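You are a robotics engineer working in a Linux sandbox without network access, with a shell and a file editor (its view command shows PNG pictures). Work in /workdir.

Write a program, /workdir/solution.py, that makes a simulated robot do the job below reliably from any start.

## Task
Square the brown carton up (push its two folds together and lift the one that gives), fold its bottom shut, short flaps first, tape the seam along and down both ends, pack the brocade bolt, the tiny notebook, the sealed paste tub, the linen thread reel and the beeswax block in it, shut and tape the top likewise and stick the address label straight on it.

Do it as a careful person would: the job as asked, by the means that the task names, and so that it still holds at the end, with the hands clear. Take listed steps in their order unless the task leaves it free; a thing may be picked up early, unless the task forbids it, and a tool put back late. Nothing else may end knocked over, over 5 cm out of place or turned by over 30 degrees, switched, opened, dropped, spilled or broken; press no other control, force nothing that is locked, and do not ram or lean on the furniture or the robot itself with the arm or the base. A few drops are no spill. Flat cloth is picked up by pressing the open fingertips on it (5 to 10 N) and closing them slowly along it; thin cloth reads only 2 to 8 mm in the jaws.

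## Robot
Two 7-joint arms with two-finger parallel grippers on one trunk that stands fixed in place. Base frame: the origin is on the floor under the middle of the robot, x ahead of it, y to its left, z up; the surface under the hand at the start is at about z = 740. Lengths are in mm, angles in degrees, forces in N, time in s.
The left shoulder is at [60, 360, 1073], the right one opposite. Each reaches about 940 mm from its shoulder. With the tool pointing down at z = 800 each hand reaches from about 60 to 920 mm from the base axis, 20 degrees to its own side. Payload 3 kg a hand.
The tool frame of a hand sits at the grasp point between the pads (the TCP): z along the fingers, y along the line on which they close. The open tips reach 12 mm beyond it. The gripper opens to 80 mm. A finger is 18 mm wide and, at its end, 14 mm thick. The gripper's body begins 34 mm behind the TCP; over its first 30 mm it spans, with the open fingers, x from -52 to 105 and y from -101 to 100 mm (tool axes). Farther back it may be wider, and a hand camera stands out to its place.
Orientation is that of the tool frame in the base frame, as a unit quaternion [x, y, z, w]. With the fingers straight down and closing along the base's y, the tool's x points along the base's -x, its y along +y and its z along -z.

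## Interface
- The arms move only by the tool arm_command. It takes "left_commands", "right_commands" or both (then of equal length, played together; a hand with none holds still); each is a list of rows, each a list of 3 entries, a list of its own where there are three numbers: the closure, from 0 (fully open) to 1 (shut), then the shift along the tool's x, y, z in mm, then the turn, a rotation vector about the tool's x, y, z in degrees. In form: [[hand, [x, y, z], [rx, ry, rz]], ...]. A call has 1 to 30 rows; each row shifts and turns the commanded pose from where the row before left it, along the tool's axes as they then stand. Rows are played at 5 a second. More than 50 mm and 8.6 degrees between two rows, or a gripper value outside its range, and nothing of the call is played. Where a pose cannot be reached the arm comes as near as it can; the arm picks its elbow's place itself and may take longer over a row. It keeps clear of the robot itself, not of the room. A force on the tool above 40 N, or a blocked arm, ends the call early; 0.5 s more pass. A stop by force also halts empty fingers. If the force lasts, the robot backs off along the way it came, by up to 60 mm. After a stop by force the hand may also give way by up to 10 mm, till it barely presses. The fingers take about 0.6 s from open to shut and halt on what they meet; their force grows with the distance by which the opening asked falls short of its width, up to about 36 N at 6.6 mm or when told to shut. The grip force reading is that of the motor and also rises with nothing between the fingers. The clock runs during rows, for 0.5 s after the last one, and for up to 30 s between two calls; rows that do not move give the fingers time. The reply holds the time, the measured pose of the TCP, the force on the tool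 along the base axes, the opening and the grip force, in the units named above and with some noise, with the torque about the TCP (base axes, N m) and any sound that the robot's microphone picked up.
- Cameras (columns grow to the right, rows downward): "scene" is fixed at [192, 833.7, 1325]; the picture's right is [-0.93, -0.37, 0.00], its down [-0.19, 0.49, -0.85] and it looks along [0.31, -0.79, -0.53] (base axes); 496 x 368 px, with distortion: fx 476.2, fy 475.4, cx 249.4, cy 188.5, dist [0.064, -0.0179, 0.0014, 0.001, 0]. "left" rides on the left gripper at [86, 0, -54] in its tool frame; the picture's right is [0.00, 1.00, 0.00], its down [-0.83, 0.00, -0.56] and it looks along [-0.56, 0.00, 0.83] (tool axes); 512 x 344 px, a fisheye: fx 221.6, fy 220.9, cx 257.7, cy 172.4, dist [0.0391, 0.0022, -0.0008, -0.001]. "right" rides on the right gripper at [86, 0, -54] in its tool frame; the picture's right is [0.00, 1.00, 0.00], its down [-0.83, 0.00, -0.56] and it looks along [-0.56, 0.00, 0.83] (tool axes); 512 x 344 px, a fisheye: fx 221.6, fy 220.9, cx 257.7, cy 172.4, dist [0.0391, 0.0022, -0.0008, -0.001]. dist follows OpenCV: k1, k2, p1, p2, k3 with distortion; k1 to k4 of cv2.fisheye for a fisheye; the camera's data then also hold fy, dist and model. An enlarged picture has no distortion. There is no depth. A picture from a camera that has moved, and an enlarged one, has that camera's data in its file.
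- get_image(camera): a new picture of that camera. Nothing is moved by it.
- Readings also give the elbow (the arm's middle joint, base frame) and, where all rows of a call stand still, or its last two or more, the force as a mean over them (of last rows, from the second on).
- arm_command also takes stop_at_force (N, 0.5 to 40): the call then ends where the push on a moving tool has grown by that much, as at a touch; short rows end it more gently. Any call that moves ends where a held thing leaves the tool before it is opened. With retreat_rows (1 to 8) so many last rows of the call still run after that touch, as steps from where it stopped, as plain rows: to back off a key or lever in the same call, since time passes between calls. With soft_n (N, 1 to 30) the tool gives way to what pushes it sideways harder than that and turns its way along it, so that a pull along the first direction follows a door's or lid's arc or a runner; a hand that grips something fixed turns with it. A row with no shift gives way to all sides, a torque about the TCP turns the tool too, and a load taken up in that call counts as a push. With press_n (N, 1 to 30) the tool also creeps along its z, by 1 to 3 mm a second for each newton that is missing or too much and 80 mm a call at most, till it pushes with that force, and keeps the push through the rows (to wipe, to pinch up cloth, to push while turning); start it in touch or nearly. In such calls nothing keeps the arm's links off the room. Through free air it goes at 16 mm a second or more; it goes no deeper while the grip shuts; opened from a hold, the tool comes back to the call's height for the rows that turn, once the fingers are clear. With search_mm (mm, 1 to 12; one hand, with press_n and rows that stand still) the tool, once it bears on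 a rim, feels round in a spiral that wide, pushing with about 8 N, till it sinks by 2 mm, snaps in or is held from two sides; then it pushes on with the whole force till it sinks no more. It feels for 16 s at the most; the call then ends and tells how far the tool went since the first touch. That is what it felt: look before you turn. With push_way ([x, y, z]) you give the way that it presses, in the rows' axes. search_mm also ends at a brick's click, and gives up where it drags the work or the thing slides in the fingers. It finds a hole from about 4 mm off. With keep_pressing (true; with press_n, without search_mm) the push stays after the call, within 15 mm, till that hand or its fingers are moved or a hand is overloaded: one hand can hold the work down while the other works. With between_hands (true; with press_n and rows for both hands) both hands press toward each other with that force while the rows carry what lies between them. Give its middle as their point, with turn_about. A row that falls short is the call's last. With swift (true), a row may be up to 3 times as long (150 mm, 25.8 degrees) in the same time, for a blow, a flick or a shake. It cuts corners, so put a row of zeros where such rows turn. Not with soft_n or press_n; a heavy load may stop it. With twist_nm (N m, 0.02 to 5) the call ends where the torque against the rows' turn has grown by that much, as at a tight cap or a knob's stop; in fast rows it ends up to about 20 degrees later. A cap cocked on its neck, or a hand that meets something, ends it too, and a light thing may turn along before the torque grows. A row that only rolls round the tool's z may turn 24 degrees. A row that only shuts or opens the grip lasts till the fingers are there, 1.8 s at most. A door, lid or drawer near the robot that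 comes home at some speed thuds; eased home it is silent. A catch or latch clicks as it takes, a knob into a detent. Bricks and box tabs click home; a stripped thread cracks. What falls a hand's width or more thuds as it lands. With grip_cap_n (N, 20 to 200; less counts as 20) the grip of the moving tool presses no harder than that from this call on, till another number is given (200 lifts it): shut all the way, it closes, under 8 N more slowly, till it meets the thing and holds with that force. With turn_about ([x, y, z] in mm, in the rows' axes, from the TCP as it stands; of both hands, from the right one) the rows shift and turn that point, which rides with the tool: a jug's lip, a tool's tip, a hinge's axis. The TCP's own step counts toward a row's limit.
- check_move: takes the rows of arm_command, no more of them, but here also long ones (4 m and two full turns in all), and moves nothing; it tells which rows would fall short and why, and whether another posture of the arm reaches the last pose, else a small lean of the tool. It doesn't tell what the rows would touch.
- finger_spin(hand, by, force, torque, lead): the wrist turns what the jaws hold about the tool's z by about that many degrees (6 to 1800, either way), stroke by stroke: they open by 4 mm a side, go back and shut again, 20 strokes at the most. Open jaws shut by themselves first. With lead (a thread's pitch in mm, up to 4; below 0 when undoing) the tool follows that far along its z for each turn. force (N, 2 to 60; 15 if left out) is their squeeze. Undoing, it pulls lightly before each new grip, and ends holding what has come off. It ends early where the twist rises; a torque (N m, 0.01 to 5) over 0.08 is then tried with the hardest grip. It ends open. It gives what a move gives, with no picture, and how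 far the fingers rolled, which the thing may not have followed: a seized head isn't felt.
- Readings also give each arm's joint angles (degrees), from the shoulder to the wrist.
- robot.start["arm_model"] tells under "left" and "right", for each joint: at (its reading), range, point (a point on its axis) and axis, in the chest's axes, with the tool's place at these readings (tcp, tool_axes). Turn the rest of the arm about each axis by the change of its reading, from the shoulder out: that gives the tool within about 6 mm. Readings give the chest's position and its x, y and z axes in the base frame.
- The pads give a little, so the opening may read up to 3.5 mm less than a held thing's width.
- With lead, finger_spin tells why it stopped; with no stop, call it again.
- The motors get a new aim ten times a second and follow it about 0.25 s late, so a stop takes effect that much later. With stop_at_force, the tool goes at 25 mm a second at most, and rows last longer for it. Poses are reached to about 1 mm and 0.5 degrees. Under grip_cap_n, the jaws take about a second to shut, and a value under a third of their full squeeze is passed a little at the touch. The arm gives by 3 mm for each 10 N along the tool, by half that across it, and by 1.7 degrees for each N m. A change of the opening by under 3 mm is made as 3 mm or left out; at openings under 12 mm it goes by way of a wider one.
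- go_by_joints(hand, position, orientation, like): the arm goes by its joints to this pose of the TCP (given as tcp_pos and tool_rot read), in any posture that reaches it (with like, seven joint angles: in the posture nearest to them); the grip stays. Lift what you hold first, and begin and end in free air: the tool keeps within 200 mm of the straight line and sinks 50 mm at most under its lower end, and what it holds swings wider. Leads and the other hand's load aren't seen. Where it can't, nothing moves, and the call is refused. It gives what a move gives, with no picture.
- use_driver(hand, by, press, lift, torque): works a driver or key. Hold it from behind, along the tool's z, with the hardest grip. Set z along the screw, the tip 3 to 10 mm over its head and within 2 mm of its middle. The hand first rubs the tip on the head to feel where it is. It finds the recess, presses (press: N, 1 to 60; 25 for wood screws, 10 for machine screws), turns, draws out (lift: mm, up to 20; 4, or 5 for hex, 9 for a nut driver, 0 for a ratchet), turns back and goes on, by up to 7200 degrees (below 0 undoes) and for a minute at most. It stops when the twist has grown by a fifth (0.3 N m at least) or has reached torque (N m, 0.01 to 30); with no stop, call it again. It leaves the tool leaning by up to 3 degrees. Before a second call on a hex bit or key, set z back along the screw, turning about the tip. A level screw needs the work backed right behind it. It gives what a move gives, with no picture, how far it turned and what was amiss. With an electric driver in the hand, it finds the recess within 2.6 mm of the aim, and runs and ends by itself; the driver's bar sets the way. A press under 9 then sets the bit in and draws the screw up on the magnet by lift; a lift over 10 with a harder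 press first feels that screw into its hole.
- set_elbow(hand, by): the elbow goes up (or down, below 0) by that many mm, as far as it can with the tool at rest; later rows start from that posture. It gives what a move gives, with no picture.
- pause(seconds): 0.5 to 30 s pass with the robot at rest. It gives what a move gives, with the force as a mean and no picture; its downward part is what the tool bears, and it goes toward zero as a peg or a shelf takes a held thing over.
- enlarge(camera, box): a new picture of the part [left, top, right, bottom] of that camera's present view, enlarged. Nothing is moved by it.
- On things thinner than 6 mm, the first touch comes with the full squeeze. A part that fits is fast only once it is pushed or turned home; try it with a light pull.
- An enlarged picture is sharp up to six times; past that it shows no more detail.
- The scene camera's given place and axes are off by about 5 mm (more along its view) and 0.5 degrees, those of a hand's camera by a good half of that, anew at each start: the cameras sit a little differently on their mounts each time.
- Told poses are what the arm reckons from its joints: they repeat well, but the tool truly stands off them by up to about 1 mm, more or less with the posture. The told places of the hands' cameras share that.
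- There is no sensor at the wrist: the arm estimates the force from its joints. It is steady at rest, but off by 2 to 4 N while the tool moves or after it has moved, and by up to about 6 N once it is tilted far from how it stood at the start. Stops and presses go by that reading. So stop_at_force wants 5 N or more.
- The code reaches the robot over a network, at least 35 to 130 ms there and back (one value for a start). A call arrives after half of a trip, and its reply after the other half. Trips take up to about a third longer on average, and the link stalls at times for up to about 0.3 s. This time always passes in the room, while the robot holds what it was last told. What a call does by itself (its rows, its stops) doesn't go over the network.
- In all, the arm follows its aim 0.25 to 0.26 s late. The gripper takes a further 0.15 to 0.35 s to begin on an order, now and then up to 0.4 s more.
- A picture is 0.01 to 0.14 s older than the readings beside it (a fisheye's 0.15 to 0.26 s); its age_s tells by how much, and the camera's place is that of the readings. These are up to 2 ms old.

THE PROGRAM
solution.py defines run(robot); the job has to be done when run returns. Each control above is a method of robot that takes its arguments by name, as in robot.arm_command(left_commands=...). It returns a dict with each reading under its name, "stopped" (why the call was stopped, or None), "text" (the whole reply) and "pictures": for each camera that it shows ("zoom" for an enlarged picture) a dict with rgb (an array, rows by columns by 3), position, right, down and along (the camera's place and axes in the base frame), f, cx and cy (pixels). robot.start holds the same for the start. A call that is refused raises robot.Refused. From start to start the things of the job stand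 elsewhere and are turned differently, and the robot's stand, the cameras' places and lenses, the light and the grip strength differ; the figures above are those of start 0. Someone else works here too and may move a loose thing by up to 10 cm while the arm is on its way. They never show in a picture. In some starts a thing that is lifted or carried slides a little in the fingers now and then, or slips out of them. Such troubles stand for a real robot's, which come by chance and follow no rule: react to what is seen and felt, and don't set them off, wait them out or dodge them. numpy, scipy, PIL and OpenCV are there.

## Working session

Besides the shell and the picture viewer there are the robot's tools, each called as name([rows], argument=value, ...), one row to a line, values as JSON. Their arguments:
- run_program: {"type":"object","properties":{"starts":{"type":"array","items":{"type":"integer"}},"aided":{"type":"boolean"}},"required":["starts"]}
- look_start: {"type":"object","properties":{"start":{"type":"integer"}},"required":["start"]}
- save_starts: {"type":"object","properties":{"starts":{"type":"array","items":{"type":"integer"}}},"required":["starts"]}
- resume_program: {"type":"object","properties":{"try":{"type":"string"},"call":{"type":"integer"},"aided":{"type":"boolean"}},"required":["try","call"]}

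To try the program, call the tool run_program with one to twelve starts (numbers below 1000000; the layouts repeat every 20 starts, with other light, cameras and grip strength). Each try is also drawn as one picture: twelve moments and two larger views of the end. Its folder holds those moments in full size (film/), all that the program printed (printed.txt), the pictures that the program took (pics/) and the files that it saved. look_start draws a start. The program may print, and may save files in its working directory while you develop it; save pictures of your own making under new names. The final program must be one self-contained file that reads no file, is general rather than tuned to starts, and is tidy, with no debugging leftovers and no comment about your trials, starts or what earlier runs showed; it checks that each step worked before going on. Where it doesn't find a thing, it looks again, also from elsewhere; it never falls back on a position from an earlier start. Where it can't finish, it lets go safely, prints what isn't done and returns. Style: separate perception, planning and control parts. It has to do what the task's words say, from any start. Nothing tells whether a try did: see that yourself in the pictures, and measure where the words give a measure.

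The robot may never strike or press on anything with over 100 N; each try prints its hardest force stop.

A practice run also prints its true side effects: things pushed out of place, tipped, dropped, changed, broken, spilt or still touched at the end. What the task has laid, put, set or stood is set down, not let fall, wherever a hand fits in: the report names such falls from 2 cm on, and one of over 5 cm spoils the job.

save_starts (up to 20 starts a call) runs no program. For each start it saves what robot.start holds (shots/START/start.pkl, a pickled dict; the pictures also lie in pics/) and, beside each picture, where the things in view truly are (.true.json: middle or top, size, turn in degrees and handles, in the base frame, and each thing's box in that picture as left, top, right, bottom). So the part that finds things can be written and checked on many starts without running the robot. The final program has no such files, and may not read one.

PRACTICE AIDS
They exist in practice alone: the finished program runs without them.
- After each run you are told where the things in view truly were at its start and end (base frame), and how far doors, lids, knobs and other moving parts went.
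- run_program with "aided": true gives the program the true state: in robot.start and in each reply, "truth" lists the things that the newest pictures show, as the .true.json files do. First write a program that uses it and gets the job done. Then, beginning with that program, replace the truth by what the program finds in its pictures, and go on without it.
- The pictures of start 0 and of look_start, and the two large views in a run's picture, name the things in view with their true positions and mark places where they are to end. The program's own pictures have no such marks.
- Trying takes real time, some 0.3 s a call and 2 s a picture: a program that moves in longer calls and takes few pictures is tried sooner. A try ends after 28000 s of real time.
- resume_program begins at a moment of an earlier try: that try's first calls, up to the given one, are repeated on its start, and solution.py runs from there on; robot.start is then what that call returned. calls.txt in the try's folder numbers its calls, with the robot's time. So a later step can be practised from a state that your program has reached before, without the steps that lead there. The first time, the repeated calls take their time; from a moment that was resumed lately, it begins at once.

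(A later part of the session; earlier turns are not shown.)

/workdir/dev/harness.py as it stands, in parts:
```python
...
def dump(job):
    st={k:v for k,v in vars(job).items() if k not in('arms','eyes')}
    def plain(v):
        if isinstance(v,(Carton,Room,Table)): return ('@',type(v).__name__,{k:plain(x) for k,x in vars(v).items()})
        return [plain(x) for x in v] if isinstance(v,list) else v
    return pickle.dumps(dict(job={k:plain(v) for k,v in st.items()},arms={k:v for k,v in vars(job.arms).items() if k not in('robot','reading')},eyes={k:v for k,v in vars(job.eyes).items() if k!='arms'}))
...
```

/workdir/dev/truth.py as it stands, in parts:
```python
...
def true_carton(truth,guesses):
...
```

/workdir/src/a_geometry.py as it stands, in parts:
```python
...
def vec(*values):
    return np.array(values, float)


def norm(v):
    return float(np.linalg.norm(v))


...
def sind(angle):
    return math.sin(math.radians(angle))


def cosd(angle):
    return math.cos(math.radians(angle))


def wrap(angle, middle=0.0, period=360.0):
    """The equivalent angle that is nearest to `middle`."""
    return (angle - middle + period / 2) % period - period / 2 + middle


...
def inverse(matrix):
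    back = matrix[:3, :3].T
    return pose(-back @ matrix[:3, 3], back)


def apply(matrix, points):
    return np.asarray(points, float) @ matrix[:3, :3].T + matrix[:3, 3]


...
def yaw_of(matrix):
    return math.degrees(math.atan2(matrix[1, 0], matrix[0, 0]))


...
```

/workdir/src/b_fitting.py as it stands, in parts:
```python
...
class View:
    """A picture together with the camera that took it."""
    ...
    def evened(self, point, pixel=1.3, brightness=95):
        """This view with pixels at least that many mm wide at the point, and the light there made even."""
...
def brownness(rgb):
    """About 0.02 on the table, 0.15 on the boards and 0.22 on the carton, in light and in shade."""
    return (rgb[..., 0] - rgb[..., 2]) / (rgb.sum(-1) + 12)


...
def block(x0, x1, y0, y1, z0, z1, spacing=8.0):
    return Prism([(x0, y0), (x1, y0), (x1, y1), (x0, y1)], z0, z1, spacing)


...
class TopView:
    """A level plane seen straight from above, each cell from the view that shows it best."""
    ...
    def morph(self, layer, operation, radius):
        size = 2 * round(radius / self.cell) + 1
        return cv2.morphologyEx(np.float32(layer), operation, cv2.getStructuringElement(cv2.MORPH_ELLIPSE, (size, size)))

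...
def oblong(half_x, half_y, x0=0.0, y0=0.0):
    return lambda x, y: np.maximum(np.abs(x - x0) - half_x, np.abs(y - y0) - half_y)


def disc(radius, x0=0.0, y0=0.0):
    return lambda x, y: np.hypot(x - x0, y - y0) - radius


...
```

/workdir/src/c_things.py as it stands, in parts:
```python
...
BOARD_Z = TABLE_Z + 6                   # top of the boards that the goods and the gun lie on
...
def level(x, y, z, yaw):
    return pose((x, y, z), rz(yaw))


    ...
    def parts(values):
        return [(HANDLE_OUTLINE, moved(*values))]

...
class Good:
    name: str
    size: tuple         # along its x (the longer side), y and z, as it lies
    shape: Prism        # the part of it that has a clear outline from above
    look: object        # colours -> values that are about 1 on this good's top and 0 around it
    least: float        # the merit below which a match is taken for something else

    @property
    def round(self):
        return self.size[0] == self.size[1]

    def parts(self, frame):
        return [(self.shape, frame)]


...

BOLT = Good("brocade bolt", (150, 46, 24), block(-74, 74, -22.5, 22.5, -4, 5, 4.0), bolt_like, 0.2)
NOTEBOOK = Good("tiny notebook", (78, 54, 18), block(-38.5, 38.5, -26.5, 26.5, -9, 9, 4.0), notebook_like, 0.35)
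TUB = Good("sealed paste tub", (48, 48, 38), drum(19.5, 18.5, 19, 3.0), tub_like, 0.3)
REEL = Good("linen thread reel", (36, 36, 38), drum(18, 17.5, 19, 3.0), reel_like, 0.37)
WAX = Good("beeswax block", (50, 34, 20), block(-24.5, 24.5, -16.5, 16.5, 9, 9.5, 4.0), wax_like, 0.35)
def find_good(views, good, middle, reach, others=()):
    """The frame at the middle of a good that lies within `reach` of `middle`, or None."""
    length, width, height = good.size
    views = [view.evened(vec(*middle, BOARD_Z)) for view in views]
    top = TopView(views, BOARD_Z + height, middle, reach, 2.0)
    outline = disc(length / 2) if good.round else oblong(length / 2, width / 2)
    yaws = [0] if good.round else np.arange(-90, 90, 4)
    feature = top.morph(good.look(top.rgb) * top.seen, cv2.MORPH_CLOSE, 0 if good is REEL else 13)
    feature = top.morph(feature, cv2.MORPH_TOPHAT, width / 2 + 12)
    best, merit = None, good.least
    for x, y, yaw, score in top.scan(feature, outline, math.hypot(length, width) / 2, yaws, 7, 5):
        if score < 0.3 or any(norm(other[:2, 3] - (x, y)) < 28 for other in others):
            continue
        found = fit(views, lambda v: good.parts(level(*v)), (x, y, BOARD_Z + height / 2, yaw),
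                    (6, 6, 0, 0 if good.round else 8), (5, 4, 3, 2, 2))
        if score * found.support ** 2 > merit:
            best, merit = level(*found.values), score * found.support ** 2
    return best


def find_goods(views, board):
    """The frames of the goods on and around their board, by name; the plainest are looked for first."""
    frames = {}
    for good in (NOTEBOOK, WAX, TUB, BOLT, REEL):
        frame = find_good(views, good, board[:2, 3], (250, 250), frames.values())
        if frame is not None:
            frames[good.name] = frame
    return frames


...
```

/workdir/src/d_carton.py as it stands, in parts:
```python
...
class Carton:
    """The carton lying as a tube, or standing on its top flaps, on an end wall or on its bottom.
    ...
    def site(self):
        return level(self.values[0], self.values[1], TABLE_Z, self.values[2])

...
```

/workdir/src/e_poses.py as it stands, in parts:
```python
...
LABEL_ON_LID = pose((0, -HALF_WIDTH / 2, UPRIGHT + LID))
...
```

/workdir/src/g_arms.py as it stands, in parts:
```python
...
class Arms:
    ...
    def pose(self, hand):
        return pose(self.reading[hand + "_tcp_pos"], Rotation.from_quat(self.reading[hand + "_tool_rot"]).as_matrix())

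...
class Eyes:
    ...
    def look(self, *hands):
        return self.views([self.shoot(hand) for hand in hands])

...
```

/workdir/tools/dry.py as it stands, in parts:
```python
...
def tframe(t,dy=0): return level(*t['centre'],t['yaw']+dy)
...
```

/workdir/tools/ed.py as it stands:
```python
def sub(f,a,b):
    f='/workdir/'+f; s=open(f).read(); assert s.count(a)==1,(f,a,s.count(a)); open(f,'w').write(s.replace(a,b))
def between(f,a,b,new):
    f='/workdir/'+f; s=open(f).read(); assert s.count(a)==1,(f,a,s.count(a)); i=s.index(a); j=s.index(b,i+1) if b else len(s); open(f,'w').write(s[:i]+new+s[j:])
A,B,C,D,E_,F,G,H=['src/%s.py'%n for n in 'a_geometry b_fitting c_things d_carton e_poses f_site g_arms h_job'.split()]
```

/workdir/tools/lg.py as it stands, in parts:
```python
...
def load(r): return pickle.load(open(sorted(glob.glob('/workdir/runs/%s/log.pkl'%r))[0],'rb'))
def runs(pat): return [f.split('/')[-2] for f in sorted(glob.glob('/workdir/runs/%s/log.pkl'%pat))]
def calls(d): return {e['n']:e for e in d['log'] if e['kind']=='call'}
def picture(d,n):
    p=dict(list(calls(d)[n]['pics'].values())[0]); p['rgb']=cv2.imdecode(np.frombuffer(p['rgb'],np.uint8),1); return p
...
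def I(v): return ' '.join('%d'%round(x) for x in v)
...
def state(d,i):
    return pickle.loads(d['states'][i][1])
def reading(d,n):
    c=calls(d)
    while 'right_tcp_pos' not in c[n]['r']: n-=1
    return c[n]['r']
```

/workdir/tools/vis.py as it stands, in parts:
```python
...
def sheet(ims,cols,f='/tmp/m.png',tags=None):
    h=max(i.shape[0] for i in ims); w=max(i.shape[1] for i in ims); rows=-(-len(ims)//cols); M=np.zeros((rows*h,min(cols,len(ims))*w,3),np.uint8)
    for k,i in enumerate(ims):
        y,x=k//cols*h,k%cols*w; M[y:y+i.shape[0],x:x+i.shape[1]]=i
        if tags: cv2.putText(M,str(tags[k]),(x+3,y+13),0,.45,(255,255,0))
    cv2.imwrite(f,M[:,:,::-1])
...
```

```bash
cd /workdir; cat src/b_fitting.py; cat tools/goods.py
```

```text
# =============================================================================
# Perception: pictures, solid shapes, and fitting the one to the other
# =============================================================================

TABLE_Z = 740.0
TABLE_GREEN = vec(0.98, 1.11, 0.91)     # the table top's colour at unit brightness


class View:
    """A picture together with the camera that took it."""

    def __init__(self, picture, trim=None, gains=None):
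        given = np.column_stack([picture["right"], picture["down"], picture["along"]])
        self.told = pose(picture["position"], Rotation.from_matrix(given).as_matrix())
        self.pose = self.told if trim is None else self.told @ trim
        self.focal = vec(picture["f"], picture.get("fy", picture["f"]))
        self.centre = vec(picture["cx"], picture["cy"])
        self.fisheye = picture["dist"] if picture.get("model") == "fisheye" else None
        self.between_fingers = picture.get("opening", 0) / 215
        self.rgb = np.asarray(picture["rgb"], np.float32)
        if gains is not None:
            self.rgb = self.rgb * np.float32(gains)
        self.smooth = cv2.GaussianBlur(self.rgb, (0, 0), 0.6)

    def project(self, points, camera=None):
        local = apply(inverse(self.pose if camera is None else camera), points)
        if self.fisheye is None:
            return local[..., :2] / np.maximum(local[..., 2:], 1.0) * self.focal + self.centre
        radius = np.hypot(local[..., 0], local[..., 1]) + 1e-9
        angle = np.arctan2(radius, local[..., 2])
        k, square = self.fisheye, angle * angle
        bent = angle * (1 + square * (k[0] + square * (k[1] + square * (k[2] + square * k[3]))))
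        return local[..., :2] * (bent / radius)[..., None] * self.focal + self.centre

    def shows(self, pixels):
        """Whether these pixels lie in the picture and clear of the camera's own hand."""
        rows, columns = self.rgb.shape[:2]
        u, v = pixels[..., 0], pixels[..., 1]
        inside = (u > 3) & (u < columns - 4) & (v > 3) & (v < rows - 4)
        if self.fisheye is None:
            return inside
        a, b = np.moveaxis((pixels - self.centre) / self.focal, -1, 0)
        return inside & (np.hypot(a, b) < 1.1) & (b < np.where(np.abs(a) < self.between_fingers, 0.62, 0.26))

    def showing(self, feature):
        """This view with a feature of its colours, from 0 to 1, in place of the colours."""
        view = copy.copy(self)
        view.smooth = np.dstack([np.float32(100 * feature(self.smooth))] * 3)
        return view

    def evened(self, point, pixel=1.3, brightness=95):
        """This view with pixels at least that many mm wide at the point, and the light there made even."""
        view, scale = copy.copy(self), min(1, norm(point - self.pose[:3, 3]) / self.focal[0] / pixel)
        view.focal, view.centre = self.focal * scale, (self.centre + 0.5) * scale - 0.5
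        rgb = cv2.resize(self.rgb, None, fx=scale, fy=scale, interpolation=cv2.INTER_AREA)
        light = cv2.medianBlur(np.uint8(np.clip(rgb.mean(-1), 10, 255)), 91)
        view.rgb = rgb * brightness / cv2.GaussianBlur(np.float32(light), (0, 0), 10)[..., None]
        view.smooth = cv2.GaussianBlur(view.rgb, (0, 0), 0.6)
        return view

    def colours(self, pixels):
        """Colours at an array of pixels with two leading dimensions."""
        return cv2.remap(self.smooth, np.float32(pixels), None, cv2.INTER_LINEAR,
                         borderMode=cv2.BORDER_REPLICATE)


def brownness(rgb):
    """About 0.02 on the table, 0.15 on the boards and 0.22 on the carton, in light and in shade."""
    return (rgb[..., 0] - rgb[..., 2]) / (rgb.sum(-1) + 12)


def greenness(rgb):
    return (rgb[..., 1] - rgb[..., 0]) / (rgb.sum(-1) + 12)


def likeness(rgb, green, brown, green_spread, brown_spread):
    """From 0 to 1: how near the colours are to this greenness and brownness."""
    return np.exp(-((greenness(rgb) - green) / green_spread) ** 2 - ((brownness(rgb) - brown) / brown_spread) ** 2)


def step_strength(before, after):
    """How strongly two colours differ, whatever the light; hue counts more than brightness."""
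    change = (after - before) / ((after + before).mean(-1, keepdims=True) / 2 + 25)
    bright = change.mean(-1, keepdims=True)
    return np.sqrt(bright[..., 0] ** 2 + 3 * ((change - bright) ** 2).sum(-1))


class Prism:
    """A convex solid: a counter-clockwise outline, drawn out along z."""

    def __init__(self, outline, bottom, top, spacing=8.0):
        outline = np.asarray(outline, float)
        side = np.roll(outline, -1, 0) - outline
        outward = unit(np.column_stack([side[:, 1], -side[:, 0]]))
        count = len(outline)
        self.normals = np.vstack([np.column_stack([outward, np.zeros(count)]), [[0, 0, -1], [0, 0, 1]]])
        self.offsets = np.concatenate([(outward * outline).sum(1), [-bottom, top]])
        points, tangents, faces = [], [], []
        for i in range(count):
            here, there = outline[i], outline[(i + 1) % count]
            for start, end, pair in ((vec(*here, bottom), vec(*there, bottom), (i, count)),
                                     (vec(*here, top), vec(*there, top), (i, count + 1)),
                                     (vec(*here, bottom), vec(*here, top), (i, (i - 1) % count))):
                length = norm(end - start)
                steps = round(length / spacing) if length < 4 else max(1, round(length / spacing))
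                for k in range(steps):
                    points.append(start + (end - start) * (k + 0.5) / steps)
                    tangents.append((end - start) / length)
                    faces.append(pair)
        self.points, self.tangents, self.faces = np.array(points), np.array(tangents), np.array(faces)
        self.sharp = (self.normals[self.faces[:, 0]] * self.normals[self.faces[:, 1]]).sum(1) < 0.6

    def edges_seen(self, eye):
        """Which edge points lie on the outline or on a sharp edge that faces the eye."""
        front = (self.normals @ eye > self.offsets)[self.faces]
        return (front[:, 0] != front[:, 1]) | (front[:, 0] & self.sharp)

    def cast(self, eye, rays):
        """Distance to the solid along each ray (inf for a miss) and the normal met there."""
        slope = rays @ self.normals.T
        reach = (self.offsets - self.normals @ eye) / np.where(np.abs(slope) < 1e-9, 1e-9, slope)
        enter = np.where(slope < -1e-9, reach, -np.inf)
        leave = np.where(slope < -1e-9, np.inf, reach).min(1)
        first = enter.max(1)
        return np.where((first < leave) & (first > 0), first, np.inf), self.normals[enter.argmax(1)]


@lru_cache(maxsize=None)
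def block(x0, x1, y0, y1, z0, z1, spacing=8.0):
    return Prism([(x0, y0), (x1, y0), (x1, y1), (x0, y1)], z0, z1, spacing)


@lru_cache(maxsize=None)
def drum(radius, z0, z1, spacing=8.0):
    angles = np.linspace(0, 2 * np.pi, 32, endpoint=False)
    return Prism(np.column_stack([np.cos(angles), np.sin(angles)]) * radius * 1.003, z0, z1, spacing)


def cast(parts, eye, targets):
    """Distance and surface normal where the rays from the eye to the targets first meet a part."""
    rays = unit(targets - eye)
    nearest, normal = np.full(len(rays), np.inf), np.zeros_like(rays)
    for shape, frame in parts:
        distance, local = shape.cast(apply(inverse(frame), eye), rays @ frame[:3, :3])
        nearer = distance < nearest
        nearest[nearer], normal[nearer] = distance[nearer], local[nearer] @ frame[:3, :3].T
    return nearest, normal


class Edges:
    """The points on a model's edges that a view should show. A model is a list of (shape, frame)."""

    def __init__(self, view, parts, hiding=()):
        self.view = view
        eye = view.pose[:3, 3]
        seen = [shape.edges_seen(apply(inverse(frame), eye)) for shape, frame in parts]
        self.part = np.concatenate([np.full(mask.sum(), i) for i, mask in enumerate(seen)])
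        self.local = np.vstack([shape.points[mask] for (shape, _), mask in zip(parts, seen)])
        tangent = np.vstack([shape.tangents[mask] @ frame[:3, :3].T
                             for (shape, frame), mask in zip(parts, seen)])
        points = self.points(parts)
        distance = np.linalg.norm(points - eye, axis=1)
        across = np.cross(tangent, unit(points - eye))
        steep = np.linalg.norm(across, axis=1) > 0.25
        across = unit(across) * (distance / view.focal[0])[:, None]
        probes = np.vstack([points + across * pixels for pixels in (-3, -0.3, 0.3, 3)])
        depth, normal = cast(parts, eye, probes)
        depth, normal = depth.reshape(4, -1), normal.reshape(4, -1, 3)
        hit = np.isfinite(depth)
        depth = np.minimum(depth, 1e4)

        def differ(i, j, step):
            return ((normal[i] * normal[j]).sum(1) < 0.9) | (np.abs(depth[i] - depth[j]) > step)

        outer = (hit[0] == hit[1]) & (hit[2] == hit[3]) & (hit[1] != hit[2])
        inner = hit.all(0) & differ(1, 2, 8) & differ(0, 3, 40)
        unhidden = np.minimum(depth[1], depth[2]) > distance - 3
        if hiding:
            unhidden &= cast(hiding, eye, points)[0] > distance - 3
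        pixels = view.project(points)
        keep = (outer | inner) & steep & unhidden & view.shows(pixels)
        across = np.where(hit[2][:, None], -across, across)
        along = unit(view.project(points + tangent) - pixels)
        sideways = np.column_stack([-along[:, 1], along[:, 0]])
        sideways *= np.sign(((view.project(points + across) - pixels) * sideways).sum(1))[:, None]
        self.part, self.local, self.outer = self.part[keep], self.local[keep], outer[keep]
        self.outward = sideways[keep]

    def points(self, parts):
        frames = np.array([frame for _, frame in parts])[self.part]
        return np.einsum("nij,nj->ni", frames[:, :3, :3], self.local) + frames[:, :3, 3]

    def search(self, pixels, reach, brown=False):
        """Offset (px, outward) and strength of the picture's nearest clear edge at each point."""
        if not len(pixels):
            return np.zeros(0), np.zeros(0)
        along = self.outward[:, None, ::-1] * vec(-1, 1)

        def colours_at(offsets):
            line = pixels[:, None] + self.outward[:, None] * offsets[..., None]
            return sum(self.view.colours(line + along * k) for k in (-1.5, 0, 1.5)) / 3

        steps = np.arange(-reach - 1.5, reach + 1.6, 0.5)
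        colour = colours_at(steps)
        strength = step_strength(colour[:, :-4], colour[:, 4:])
        if brown:
            fall = brownness(colour[:, :-4]) - brownness(colour[:, 4:])
            strength = np.where(self.outer[:, None], strength * np.clip(0.3 + fall / 0.06, 0, 1), strength)
        low, mid, high = strength[:, :-2], strength[:, 1:-1], strength[:, 2:]
        offsets = steps[3:-3]
        merit = np.where((mid >= low) & (mid > high), np.minimum(mid, 0.6) ** 0.7, 0)
        merit = merit * np.exp(-0.7 * (offsets / reach) ** 2)
        best = np.arange(len(pixels)), merit.argmax(1)
        near = offsets[best[1]][:, None] + np.arange(-2.5, 2.6, 0.5)
        colour = colours_at(near)
        change = unit(colour[:, -2:].mean(1) - colour[:, :2].mean(1))[:, None]
        slope = np.maximum((np.diff(colour, axis=1) * change).sum(-1), 0) ** 2 + 1e-6
        return (slope * (near[:, 1:] - 0.25)).sum(1) / slope.sum(1), np.where(merit[best] > 0, mid[best], 0)


@dataclass
class Fit:
    values: np.ndarray
    support: float      # share of the model's outline that the pictures bear out
    count: int          # number of outline points in view


def fit(views, model, start, spread, reaches=(7, 5, 3, 2, 2), hiding=(), brown=False, cameras=None):
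    """Move the model's values from `start` until its edges lie on those of the pictures.

    `model(values)` gives the parts, `spread` says how far each value is expected to be off, and
    `cameras(values)`, if given, yields a camera pose for each view, so that those are fitted too.
    """
    start, spread = np.asarray(start, float), np.asarray(spread, float)
    values, free = start.copy(), np.flatnonzero(spread > 0)
    support, count = 0.0, 0

    def pixels_of(edges, trial):
        parts = model(trial)
        poses = cameras(trial) if cameras else [None] * len(edges)
        return [e.view.project(e.points(parts), camera) for e, camera in zip(edges, poses)]

    for reach in reaches:
        parts = model(values)
        edges = [Edges(view, parts, hiding) for view in views]
        pixels = pixels_of(edges, values)
        found = [e.search(p, reach, brown) for e, p in zip(edges, pixels)]
        offset, strength = (np.concatenate(column) for column in zip(*found))
        outer = np.concatenate([e.outer for e in edges])
        if outer.sum() < 8:
            return Fit(values, 0.0, int(outer.sum()))
        outward, flat = np.vstack([e.outward for e in edges]), np.vstack(pixels)
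        slopes = np.zeros((len(offset), len(free)))
        for column, i in enumerate(free):
            trial = values.copy()
            trial[i] += 0.05
            slopes[:, column] = ((np.vstack(pixels_of(edges, trial)) - flat) * outward).sum(1) / 0.05
        trust = np.clip((strength - 0.03) / 0.15, 0, 1) * np.where(outer, 1.0, 0.35)
        stiffness, step = 4.0 / spread[free] ** 2, np.zeros(len(free))
        for scale in np.geomspace(reach, max(0.5, reach / 4), 6):
            weight = trust / (1 + ((offset - slopes @ step) / scale) ** 2) ** 2
            step = np.linalg.solve(slopes.T @ (slopes * weight[:, None]) + np.diag(stiffness),
                                   slopes.T @ (weight * offset) + stiffness * (start - values)[free])
        values[free] += step
        borne_out = (np.abs(offset - slopes @ step) < 1.0) & (strength > 0.08)
        support, count = float(borne_out[outer].mean()), int(outer.sum())
    return Fit(values, support, count)


class TopView:
    """A level plane seen straight from above, each cell from the view that shows it best."""

    def __init__(self, views, height, middle=(650, 0), reach=(480, 720), cell=3.0):
        self.cell, self.corner = cell, vec(*middle[:2]) - reach
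        x, y = np.meshgrid(*(self.corner[i] + np.arange(0, 2 * reach[i], cell) for i in (0, 1)), indexing="ij")
        self.points = np.stack([x, y, np.full_like(x, height)], -1)
        self.rgb, best = np.zeros(self.points.shape, np.float32), np.zeros(x.shape)
        for view in views:
            pixels = view.project(self.points)
            away = view.pose[:3, 3] - self.points
            detail = view.shows(pixels) * away[..., 2] * view.focal[0] ** 2 / np.linalg.norm(away, axis=-1) ** 3
            better = detail > best
            self.rgb[better], best[better] = view.colours(pixels)[better], detail[better]
        self.seen = best > 0

    def morph(self, layer, operation, radius):
        size = 2 * round(radius / self.cell) + 1
        return cv2.morphologyEx(np.float32(layer), operation, cv2.getStructuringElement(cv2.MORPH_ELLIPSE, (size, size)))

    def edge_directions(self):
        """The clearness of the edge at each cell, times the cosine and sine of twice its direction."""
        light = cv2.GaussianBlur(self.rgb.mean(-1), (0, 0), 2)[..., None] + 25
        whole = cv2.erode(np.uint8(self.seen), np.ones((3, 3), np.uint8))[..., None]
        dx, dy = (2 * np.gradient(self.rgb, axis=i) / light * whole for i in (0, 1))
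        dx, dy = (2 * d - 1.5 * d.mean(-1, keepdims=True) for d in (dx, dy))
        cosine, sine = (dx * dx - dy * dy).sum(-1), 2 * (dx * dy).sum(-1)
        scale = np.hypot(cosine, sine) + 0.01
        return np.float32(cosine / scale), np.float32(sine / scale)

    def scan(self, feature, outline, radius, yaws, band=9.0, count=1):
        """The (x, y, yaw, score) at which a shape fits best, from 0 to about 1.

        Half of the score is for `feature` being higher inside the outline than around it, half for
        edges along it. `outline(x, y)` is the signed distance from the shape, within `radius` of its origin.
        """
        cells = math.ceil((radius + band) / self.cell)
        x, y = np.mgrid[-cells:cells + 1, -cells:cells + 1] * self.cell
        seen = np.float32(self.seen)
        known = np.float32(feature) * seen
        cosine, sine = self.edge_directions()

        def correlate(layer, kernel):
            return cv2.filter2D(layer, -1, np.float32(kernel), borderType=cv2.BORDER_CONSTANT)

        def mean(region):
            share = correlate(seen, region / region.sum())
            return np.where(share > 0.6, correlate(known, region / region.sum()) / np.maximum(share, 0.6), np.nan)

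        scores = []
        for yaw in yaws:
            distance = outline(x * cosd(yaw) + y * sind(yaw), y * cosd(yaw) - x * sind(yaw))
            contrast = mean((distance < 0) & (distance > -2 * band)) - mean((distance > 0) & (distance < band))
            rim = np.clip(1 - np.abs(distance) / (1.2 * self.cell), 0, 1)
            twice = 2 * np.arctan2(*np.gradient(distance)[::-1])
            edges = (correlate(cosine, rim * np.cos(twice)) + correlate(sine, rim * np.sin(twice))) / rim.sum()
            scores.append((contrast + edges) / 2)
        scores = np.nan_to_num(np.array(scores), nan=-1.0)
        best, found = scores.max(0), []
        for _ in range(count):
            i, j = np.unravel_index(best.argmax(), best.shape)
            found.append((*self.points[i, j, :2], yaws[scores[:, i, j].argmax()], float(best[i, j])))
            best[np.linalg.norm(self.points - self.points[i, j], axis=-1) < min(radius, 40)] = -1.0
        return found


def oblong(half_x, half_y, x0=0.0, y0=0.0):
    return lambda x, y: np.maximum(np.abs(x - x0) - half_x, np.abs(y - y0) - half_y)


def disc(radius, x0=0.0, y0=0.0):
    return lambda x, y: np.hypot(x - x0, y - y0) - radius


def colour_gains(view):
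    """Factors for red, green and blue that give the table its usual colour and a brightness of 100."""
    top = TopView([view], TABLE_Z, cell=6.0)
    colours = top.rgb[top.seen]
    green = greenness(colours)
    table = np.median(colours[green > np.percentile(green, 92) - 0.025], 0)
    return 100 * TABLE_GREEN / table


exec(open('/workdir/tools/lg.py').read())
G={g.name:g for g in (BOLT,NOTEBOOK,TUB,WAX,REEL)}
import os
def samples():
    S={}
    for r in runs('05[368]_*')+runs('0[6-9]*'):
        d=load(r)
        for e in d['log']:
            if e['kind']=='thing' and e['name'] in G and e['true'] and len(e['views'])==1:
                S.setdefault((e['name'],e['args'][2][0]<200),[]).append((r,e['n'],views_of(d,e)[0],tframe(e['true'],0 if 'wax' in e['name'] else 90),e['args'][1],e['args'][2]))
    return S
def cands(views,good,middle,reach):
    out=[]; _fit=globals()['fit']; _scan=TopView.scan; sc=[]
    def scan(*a,**k): r=_scan(*a,**k); sc.extend(x for x in r if x[3]>=.3); return r
    def f(*a,**k): r=_fit(*a,**k); out.append(r); return r
    globals()['fit']=f; TopView.scan=scan
    try: find_good(views,good,middle,reach)
    finally: globals()['fit']=_fit; TopView.scan=_scan
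    return [(r.values,s[3],r.support) for r,s in zip(out,sc)]
if __name__=='__main__':
  for (name,close),L in sorted(samples().items()):
    if len(sys.argv)>1 and not any(a in name for a in sys.argv[1:]): continue
    tr=[];fa=[];er=[]
    for r,n,v,T,mid,reach in L:
        c=[(norm(x[:2]-T[:2,3]),s*u*u) for x,s,u in cands([v],G[name],mid,reach)]
        t=max([(m,e) for e,m in c if e<9] or [(0,99)]); tr.append(t[0]); er.append(t[1]); fa.append(max([m for e,m in c if e>=9] or [0]))
    i=np.argsort(tr)[:3]
    print('%-18s'%name,'close' if close else 'wide ',len(L),'true',['%.2f %s#%d'%(tr[k],L[k][0][:3]+L[k][0][9:],L[k][1]) for k in i],'false',np.round(sorted(fa)[-3:],2).tolist(),'err',np.round(sorted(er)[-3:],1).tolist(),'lost',sum(f>t for f,t in zip(fa,tr)))
```

```bash
cd /workdir; time python3 tools/goods.py; python3 - <<'E'
exec(open('/workdir/tools/lg.py').read())
L=[('062_start4',154),('062_start16',162),('062_start13',140),('062_start13',17),('062_start4',206),('062_start16',206)]
sheet([picture(load(r),n)['rgb'] for r,n in L],3,tags=['%s#%d'%(r[9:],n) for r,n in L])
E
```

```text
beeswax block      wide  25 true ['0.74 0569#17', '0.76 0622#17', '0.77 05815#17'] false [0.27, 0.27, 0.31] err [2.4, 2.6, 2.7] lost 0
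beeswax block      close 11 true ['0.52 0624#187', '0.65 05612#172', '0.69 0567#171'] false [0.0, 0.0, 0.14] err [2.1, 2.5, 2.7] lost 0
brocade bolt       wide  26 true ['0.19 05815#17', '0.26 0622#17', '0.27 06210#17'] false [0.21, 0.22, 0.23] err [6.7, 7.1, 7.9] lost 0
brocade bolt       close 13 true ['0.00 05612#139', '0.00 0624#154', '0.00 06216#162'] false [0.23, 0.23, 0.24] err [99, 99, 99] lost 4
linen thread reel  wide  25 true ['0.40 0538#17', '0.53 0622#17', '0.56 0567#17'] false [0.31, 0.37, 0.55] err [1.7, 1.8, 2.1] lost 0
linen thread reel  close 11 true ['0.00 05614#182', '0.00 0624#206', '0.34 06216#206'] false [0.05, 0.05, 0.11] err [2.2, 99.0, 99.0] lost 2
sealed paste tub   wide  26 true ['0.00 0561#163', '0.75 0538#17', '0.75 0564#17'] false [0.16, 0.16, 0.35] err [1.4, 1.6, 99.0] lost 1
sealed paste tub   close 12 true ['0.32 0561#161', '0.40 0561#165', '0.42 05612#161'] false [0.11, 0.12, 0.12] err [1.4, 2.3, 2.3] lost 0
tiny notebook      wide  24 true ['0.44 0626#17', '0.64 06213#17', '0.64 05314#17'] false [0.3, 0.3, 0.33] err [2.7, 2.7, 2.7] lost 0
tiny notebook      close 12 true ['0.54 06216#173', '0.66 0530#142', '0.67 0567#149'] false [0.06, 0.06, 0.1] err [1.6, 1.8, 1.8] lost 0
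real	1m30.151s
user	1m27.162s
sys	0m1.905s
```

View /tmp/m.png

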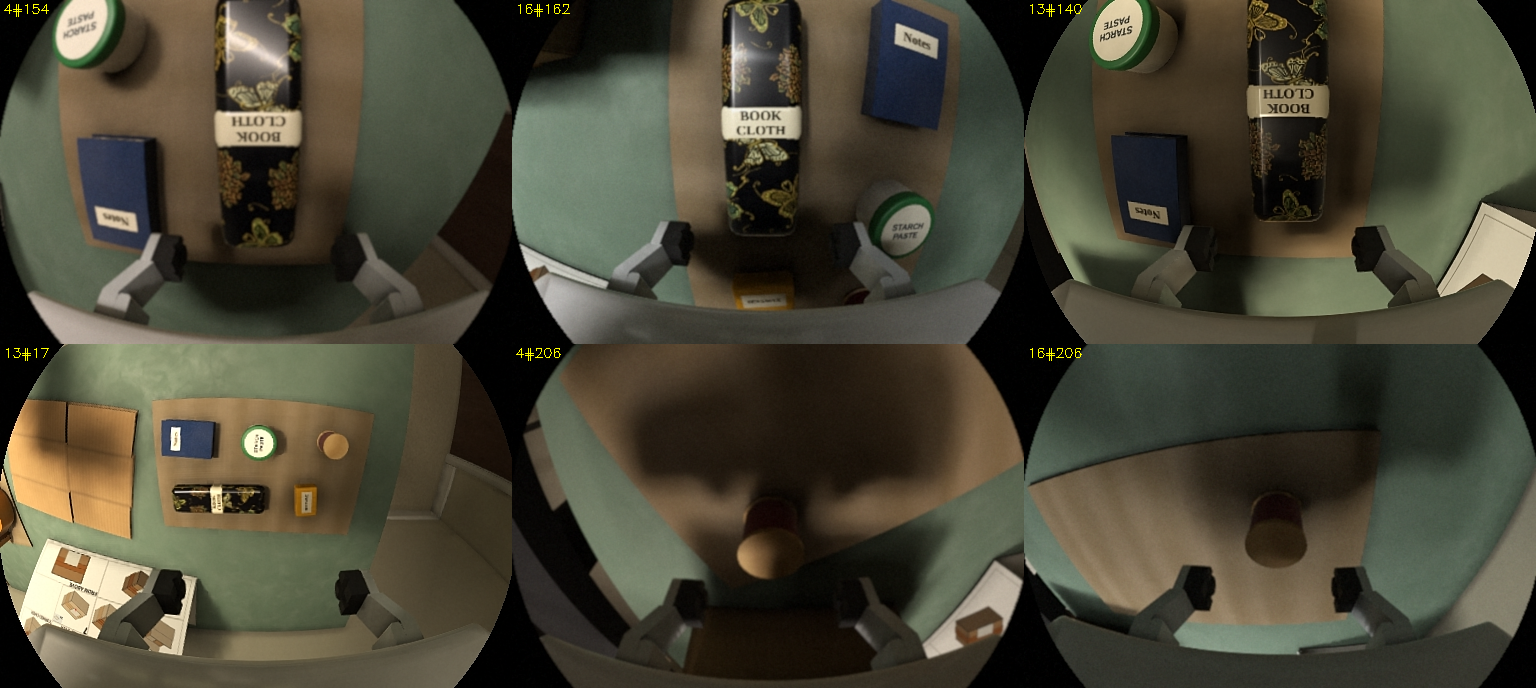

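```bash
cd /workdir; cat > /tmp/e.py <<'E'
exec(open('/workdir/tools/ed.py').read())
sub(C,'''    least: float        # the merit below which a match is taken for something else
''','''    least: float        # the merit below which a match is taken for something else
    pattern: float = 13     # half the width of the marks on its top that `look` leaves out
    band: float = 0         # half the width of a paper band around its middle
''')
sub(C,'''    def parts(self, frame):
        return [(self.shape, frame)]
''','''    def outline(self, x, y):
        length, width, _ = self.size
        distance = disc(length / 2)(x, y) if self.round else oblong(length / 2, width / 2)(x, y)
        return np.maximum(distance, self.band - np.abs(x)) if self.band else distance

    def fit(self, views, frame):
        """Its frame, fitted from this one, and the share of its outline that the views bear out."""
        spread = (0.5 if self.band else 6, 6, 0, 0 if self.round else 8)
        found = fit(views, lambda v: [(self.shape, frame @ level(*v))], np.zeros(4), spread, (5, 4, 3, 2, 2))
        return frame @ level(*found.values), found.support
''')
sub(C,'bolt_like, 0.2)','bolt_like, 0.2, 7, 10.5)')
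sub(C,'reel_like, 0.37)','reel_like, 0.37, 0)')
between(C,'    outline = disc(length / 2) if good.round else oblong(length / 2, width / 2)','def find_goods(','''    yaws = [0] if good.round else np.arange(-90, 90, 4)
    feature = top.morph(good.look(top.rgb) * top.seen, cv2.MORPH_CLOSE, good.pattern)
    feature = top.morph(feature, cv2.MORPH_TOPHAT, width / 2 + 12)
    best, merit = None, good.least
    for x, y, yaw, score in top.scan(feature, good.outline, math.hypot(length, width) / 2, yaws, 7, 5):
        if score > 0.3 and all(norm(other[:2, 3] - (x, y)) > 28 for other in others):
            frame, support = good.fit(views, level(x, y, BOARD_Z + height / 2, yaw))
            if score * support ** 2 > merit:
                best, merit = frame, score * support ** 2
    return best


''')
E
python3 /tmp/e.py; cat > tools/goods.py <<'E'
exec(open('/workdir/tools/lg.py').read())
G={g.name:g for g in (BOLT,NOTEBOOK,TUB,WAX,REEL)}
import os
def samples():
    S=pickle.load(open('/tmp/gs.pkl','rb')) if os.path.exists('/tmp/gs.pkl') else {}
    new=[r for r in runs('05[368]_*')+runs('0[6-9]*') if r not in S]
    for r in new:
        d=load(r); S[r]=[]
        for e in d['log']:
            if e['kind']=='thing' and e['name'] in G and e['true'] and len(e['views'])==1:
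                n,h,t,g=e['views'][0]
                S[r].append((e['name'],e['n'],(dict(picture(d,n),opening=reading(d,n)[h+'_opening']),t,g),tframe(e['true'],0 if 'wax' in e['name'] else 90),e['args'][1],e['args'][2]))
    if new: pickle.dump(S,open('/tmp/gs.pkl','wb'))
    O={}
    for r,L in S.items():
        for name,n,v,T,mid,reach in L: O.setdefault((name,reach[0]<200),[]).append((r,n,View(*v),T,mid,reach))
    return O
def cands(views,good,middle,reach):
    out=[]; _fit=Good.fit; _scan=TopView.scan; sc=[]
    def scan(*a,**k): r=_scan(*a,**k); sc.extend(x for x in r if x[3]>.3); return r
    def f(*a,**k): r=_fit(*a,**k); out.append(r); return r
    Good.fit=f; TopView.scan=scan
    try: find_good(views,good,middle,reach)
    finally: Good.fit=_fit; TopView.scan=_scan
    return [(r[0][:3,3],s[3],r[1]) for r,s in zip(out,sc)]
if __name__=='__main__' and sys.argv[0].endswith('goods.py'):
  for (name,close),L in sorted(samples().items()):
    if len(sys.argv)>1 and not any(a in name for a in sys.argv[1:]): continue
    tr=[];fa=[];er=[]
    for r,n,v,T,mid,reach in L:
        c=[(norm(x[:2]-T[:2,3]),s*u*u) for x,s,u in cands([v],G[name],mid,reach)]
        t=max([(m,e) for e,m in c if e<9] or [(0,99)]); tr.append(t[0]); er.append(t[1]); fa.append(max([m for e,m in c if e>=9] or [0]))
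    i=np.argsort(tr)[:3]
    print('%-18s'%name,'close' if close else 'wide ',len(L),'true',['%.2f %s#%d'%(tr[k],L[k][0][:3]+L[k][0][9:],L[k][1]) for k in i],'false',np.round(sorted(fa)[-3:],2).tolist(),'err',np.round(sorted(er)[-3:],1).tolist(),'lost',sum(f>t for f,t in zip(fa,tr)))
E
python3 tools/goods.py bolt
cat > /tmp/a.py <<'E'
exec(open('/workdir/tools/goods.py').read())
rng=np.random.default_rng(0)
for (name,close),L in sorted(samples().items()):
    if not close: continue
    g=G[name]; tr=[]; fa=[]
    for r,n,v,T,mid,reach in L:
        vs=[v.evened(vec(*T[:2,3],BOARD_Z))]; T=level(*T[:2,3],BOARD_Z+g.size[2]/2,yaw_of(T))
        f,s=g.fit(vs,T@pose((*rng.normal(0,1.5,2),0))); tr.append((round(s,2),round(norm(f[:2,3]-T[:2,3]),1)))
        for k in range(8):
            a=rng.uniform(0,360); f,s=g.fit(vs,T@pose(vec(cosd(a),sind(a),0)*rng.uniform(15,70))); fa.append(round(s,2))
    print(name,sorted(tr)[:4],max(e for s,e in tr),sorted(fa)[-4:])
E
python3 /tmp/a.py
```

```text
brocade bolt       wide  26 true ['0.23 05815#17', '0.24 05311#17', '0.25 06216#17'] false [0.16, 0.16, 0.18] err [4.0, 4.1, 7.9] lost 0
brocade bolt       close 13 true ['0.18 05612#139', '0.19 06213#140', '0.19 06216#162'] false [0.07, 0.16, 0.18] err [1.3, 1.7, 2.1] lost 0
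beeswax block [(0.92, 1.5), (0.98, 1.6), (0.98, 1.8), (0.98, 2.7)] 2.7 [0.58, 0.58, 0.65, 0.79]
brocade bolt [(0.67, 2.5), (0.69, 4.0), (0.71, 1.7), (0.72, 1.6)] 4.0 [0.79, 0.8, 0.86, 0.86]
linen thread reel [(0.85, 0.2), (0.88, 0.6), (0.91, 0.2), (0.94, 1.1)] 2.2 [0.47, 0.47, 0.56, 0.56]
sealed paste tub [(0.66, 0.9), (0.76, 0.7), (0.8, 0.8), (0.84, 0.9)] 2.2 [0.42, 0.42, 0.42, 0.59]
tiny notebook [(0.79, 3.1), (0.81, 2.4), (0.84, 1.4), (0.96, 0.8)] 3.1 [0.51, 0.54, 0.55, 0.62]
```

```bash
cd /workdir; cat > /tmp/a.py <<'E'
exec(open('/workdir/tools/goods.py').read())
S=samples()
def dark(rgb): return np.clip(-np.log(rgb[..., 2] / 100 + 0.05) - 0.2, 0, 1) * (brownness(rgb) > -0.03)
def run(g):
  for close in (False,True):
    L=S[g.name,close]; tr=[];fa=[];er=[];sc=[]
    for r,n,v,T,mid,reach in L:
        c=[(norm(x[:2]-T[:2,3]),s*u*u,s,u) for x,s,u in cands([v],g,mid,reach)]
        t=max([(m,e,s,u) for e,m,s,u in c if e<9] or [(0,99,0,0)]); tr.append(t[0]); er.append(t[1]); sc.append(t[2:]); fa.append(max([(m,round(e)) for e,m,_,_ in c if e>=9] or [(0,0)]))
    print('  ',close,np.round(np.sort(tr)[:3]*100),[(round(m,2),e) for m,e in sorted(fa)[-3:]],np.round(sorted(er)[-3:],1),'margin %.2f'%min(t-f[0] for t,f in zip(tr,fa)),np.round(np.min(sc,0)*100))
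for p in (5,9):
    print(p); run(replace(BOLT,pattern=p))
print('shape'); run(replace(BOLT,shape=block(-74,74,-22,22,-2,7,4.0)))
print('shape2'); run(replace(BOLT,shape=block(-70,70,-22.5,22.5,-4,5,4.0)))
E
python3 /tmp/a.py
```

```text
5
   False [19. 24. 24.] [(0.15, 82), (0.17, 83), (0.18, 83)] [4.1 4.1 7.9] margin 0.08 [46. 60.]
   True [18. 18. 18.] [(0.06, 81), (0.15, 82), (0.17, 83)] [1.3 1.7 2.1] margin 0.10 [32. 70.]
9
   False [23. 24. 25.] [(0.16, 82), (0.16, 83), (0.18, 83)] [4.  4.1 7.9] margin 0.11 [48. 60.]
   True [18. 19. 19.] [(0.07, 85), (0.16, 82), (0.18, 83)] [1.3 1.7 2.1] margin 0.11 [34. 70.]
shape
   False [17. 21. 22.] [(0.13, 81), (0.14, 83), (0.15, 83)] [3.9 3.9 4.1] margin 0.06 [48. 57.]
   True [18. 20. 20.] [(0.07, 85), (0.14, 83), (0.16, 82)] [1.2 1.6 2.1] margin 0.10 [34. 60.]
shape2
   False [11. 14. 18.] [(0.14, 85), (0.15, 84), (0.18, 86)] [3.9 4.1 7.9] margin 0.03 [48. 48.]
   True [17. 18. 19.] [(0.09, 81), (0.13, 83), (0.17, 82)] [1.3 1.7 2.1] margin 0.08 [34. 67.]
```

```bash
cd /workdir; cat > tools/labellog.py <<'E'
exec(open('/workdir/tools/lg.py').read())
for r in runs(sys.argv[1]):
    d=load(r)
    if 16 not in d['states']: continue
    a=d['states'][16][0]; g=Carton(**state(d,16)['job']['guesses'][0][2]); C=calls(d); o=r+' '
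    for n,e in C.items():
        if n>a and e['name'] in('get_image',):
            t=[t for t in e['truth'] if t['name']=='address label']; tc=true_carton(e['truth'],[g]); site=tc[1].site if tc and tc[0]<4 else g.site
            if t and t[0]['centre'][2]>830: L='%s y%.1f t%.0f'%(np.round(apply(inverse(site@LABEL_ON_LID),t[0]['centre']),1),wrap(t[0]['yaw']+90-yaw_of(site),0,180),t[0]['tilt']); last='#%d %s site moved %.1f %.1f'%(n,L,norm(site[:2,3]-g.site[:2,3]),yaw_of(site)-yaw_of(g.site))
    th=[e for e in d['log'] if e['kind']=='thing' and e['name']=='address label']
    print(o,last,[None if e['got'] is None or not e['true'] else (I(e['got'][:3,3]-e['true']['centre']),round(wrap(yaw_of(e['got'])-e['true']['yaw']-90,0,180),1)) for e in th])
E
python3 tools/labellog.py '0[56]*'; python3 tools/lg.py 062_start13 262 300
```

```text
056_start1  #285 [-2.6 -3.   0.5] y-4.2 t0 site moved 1.2 -0.1 [('1 2 0', -0.3), ('1 1 0', 0.3)]
056_start12  #283 [-2.2 -3.2  0.5] y-2.3 t0 site moved 0.8 -0.2 [('-1 1 0', 0.2), ('0 0 0', 0.6)]
056_start14  #364 [-4.1 -2.3  0.5] y-4.6 t0 site moved 0.5 0.1 [('-1 1 0', 0.2), ('0 1 0', -0.5)]
056_start7  #280 [ 1.1 -2.2  0.5] y-0.6 t0 site moved 0.5 0.1 [('0 1 0', 0.0), ('0 0 0', 0.3)]
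062_start13  #289 [ 3.1 -2.3  0.5] y-0.8 t0 site moved 0.4 0.0 [('-1 1 0', -0.1), ('0 -1 0', 0.0)]
062_start16  #352 [-0.3 -1.7  0.5] y-0.6 t0 site moved 0.9 -0.1 [('-1 0 0', 0.3), ('0 -1 0', -0.0)]
062_start4  #307 [ 0.9 -3.5  0.5] y0.5 t0 site moved 0.7 -0.6 [('-1 1 0', -0.1), ('1 0 0', -0.5)]
    STEP 16 stick the label on
#265 t651 |R 545 -308 1014 e(0 0 1;0) F(0 0 -1) o29.8 
#267 t656 |R 504 -478 838 e(0 0 1;0) F(1 0 0) o29.8 
#268 t657 |R 504 -451 824 e(0 0 0;0) F(0 0 -1) o29.8 
#269 t658 |R 504 -451 828 e(0 0 4;1) F(-2 0 12) o3.2 
#270 t662 |R 504 -451 912 e(0 1 0;0) F(0 2 0) o0.3 
#271 t669 |L 462 233 1008 e(0 1 0;0) F(0 -2 -3) o0.0 |R 406 7 889 e(0 0 -1;0) F(0 1 0) o0.3 
#272 t670 |L 462 233 1008 e(0 1 0;0) F(0 -2 -3) o0.0 |R 406 7 889 e(0 0 -1;0) F(1 1 0) o0.3 
#273 t672 |R 406 7 862 e(1 0 -1;0) F(1 0 -2) o0.3 
#274 t675 |L 468 60 878 e(0 1 -1;0) F(0 -2 1) o0.0 
#275 t676 |L 468 59 859 e(0 -1 4;0) F(-3 0 10) o0.0 
#276 t678 |R 405 7 867 e(0 1 0;0) F(-1 2 1) o13.8 
#277 t680 |R 408 -33 867 e(0 1 0;0) F(1 1 -1) o14.4 
#278 t681 |R 414 -143 924 e(-1 1 -1;0) F(0 0 0) o14.4 
#279 t683 |L 413 56 875 e(0 0 0;0) F(2 0 -1) o0.0 
#280 t684 |L 413 57 859 e(0 1 4;0) F(-4 3 10) o0.0 
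#281 t686 |L 416 18 875 e(0 0 0;0) F(1 0 -1) o0.0 
#282 t687 |L 415 17 859 e(0 0 4;0) F(-1 1 10) o0.0 
#283 t689 |L 475 22 874 e(0 1 -1;0) F(-1 0 -1) o0.0 
#284 t691 |L 476 22 859 e(1 1 4;0) F(-2 4 10) o0.0 
#285 t696 |L 544 232 1138 e(0 1 -1;0) F(2 1 -2) o0.0 |R 339 -60 1138 e(0 1 -1;0) F(0 -1 -1) o14.4 
```

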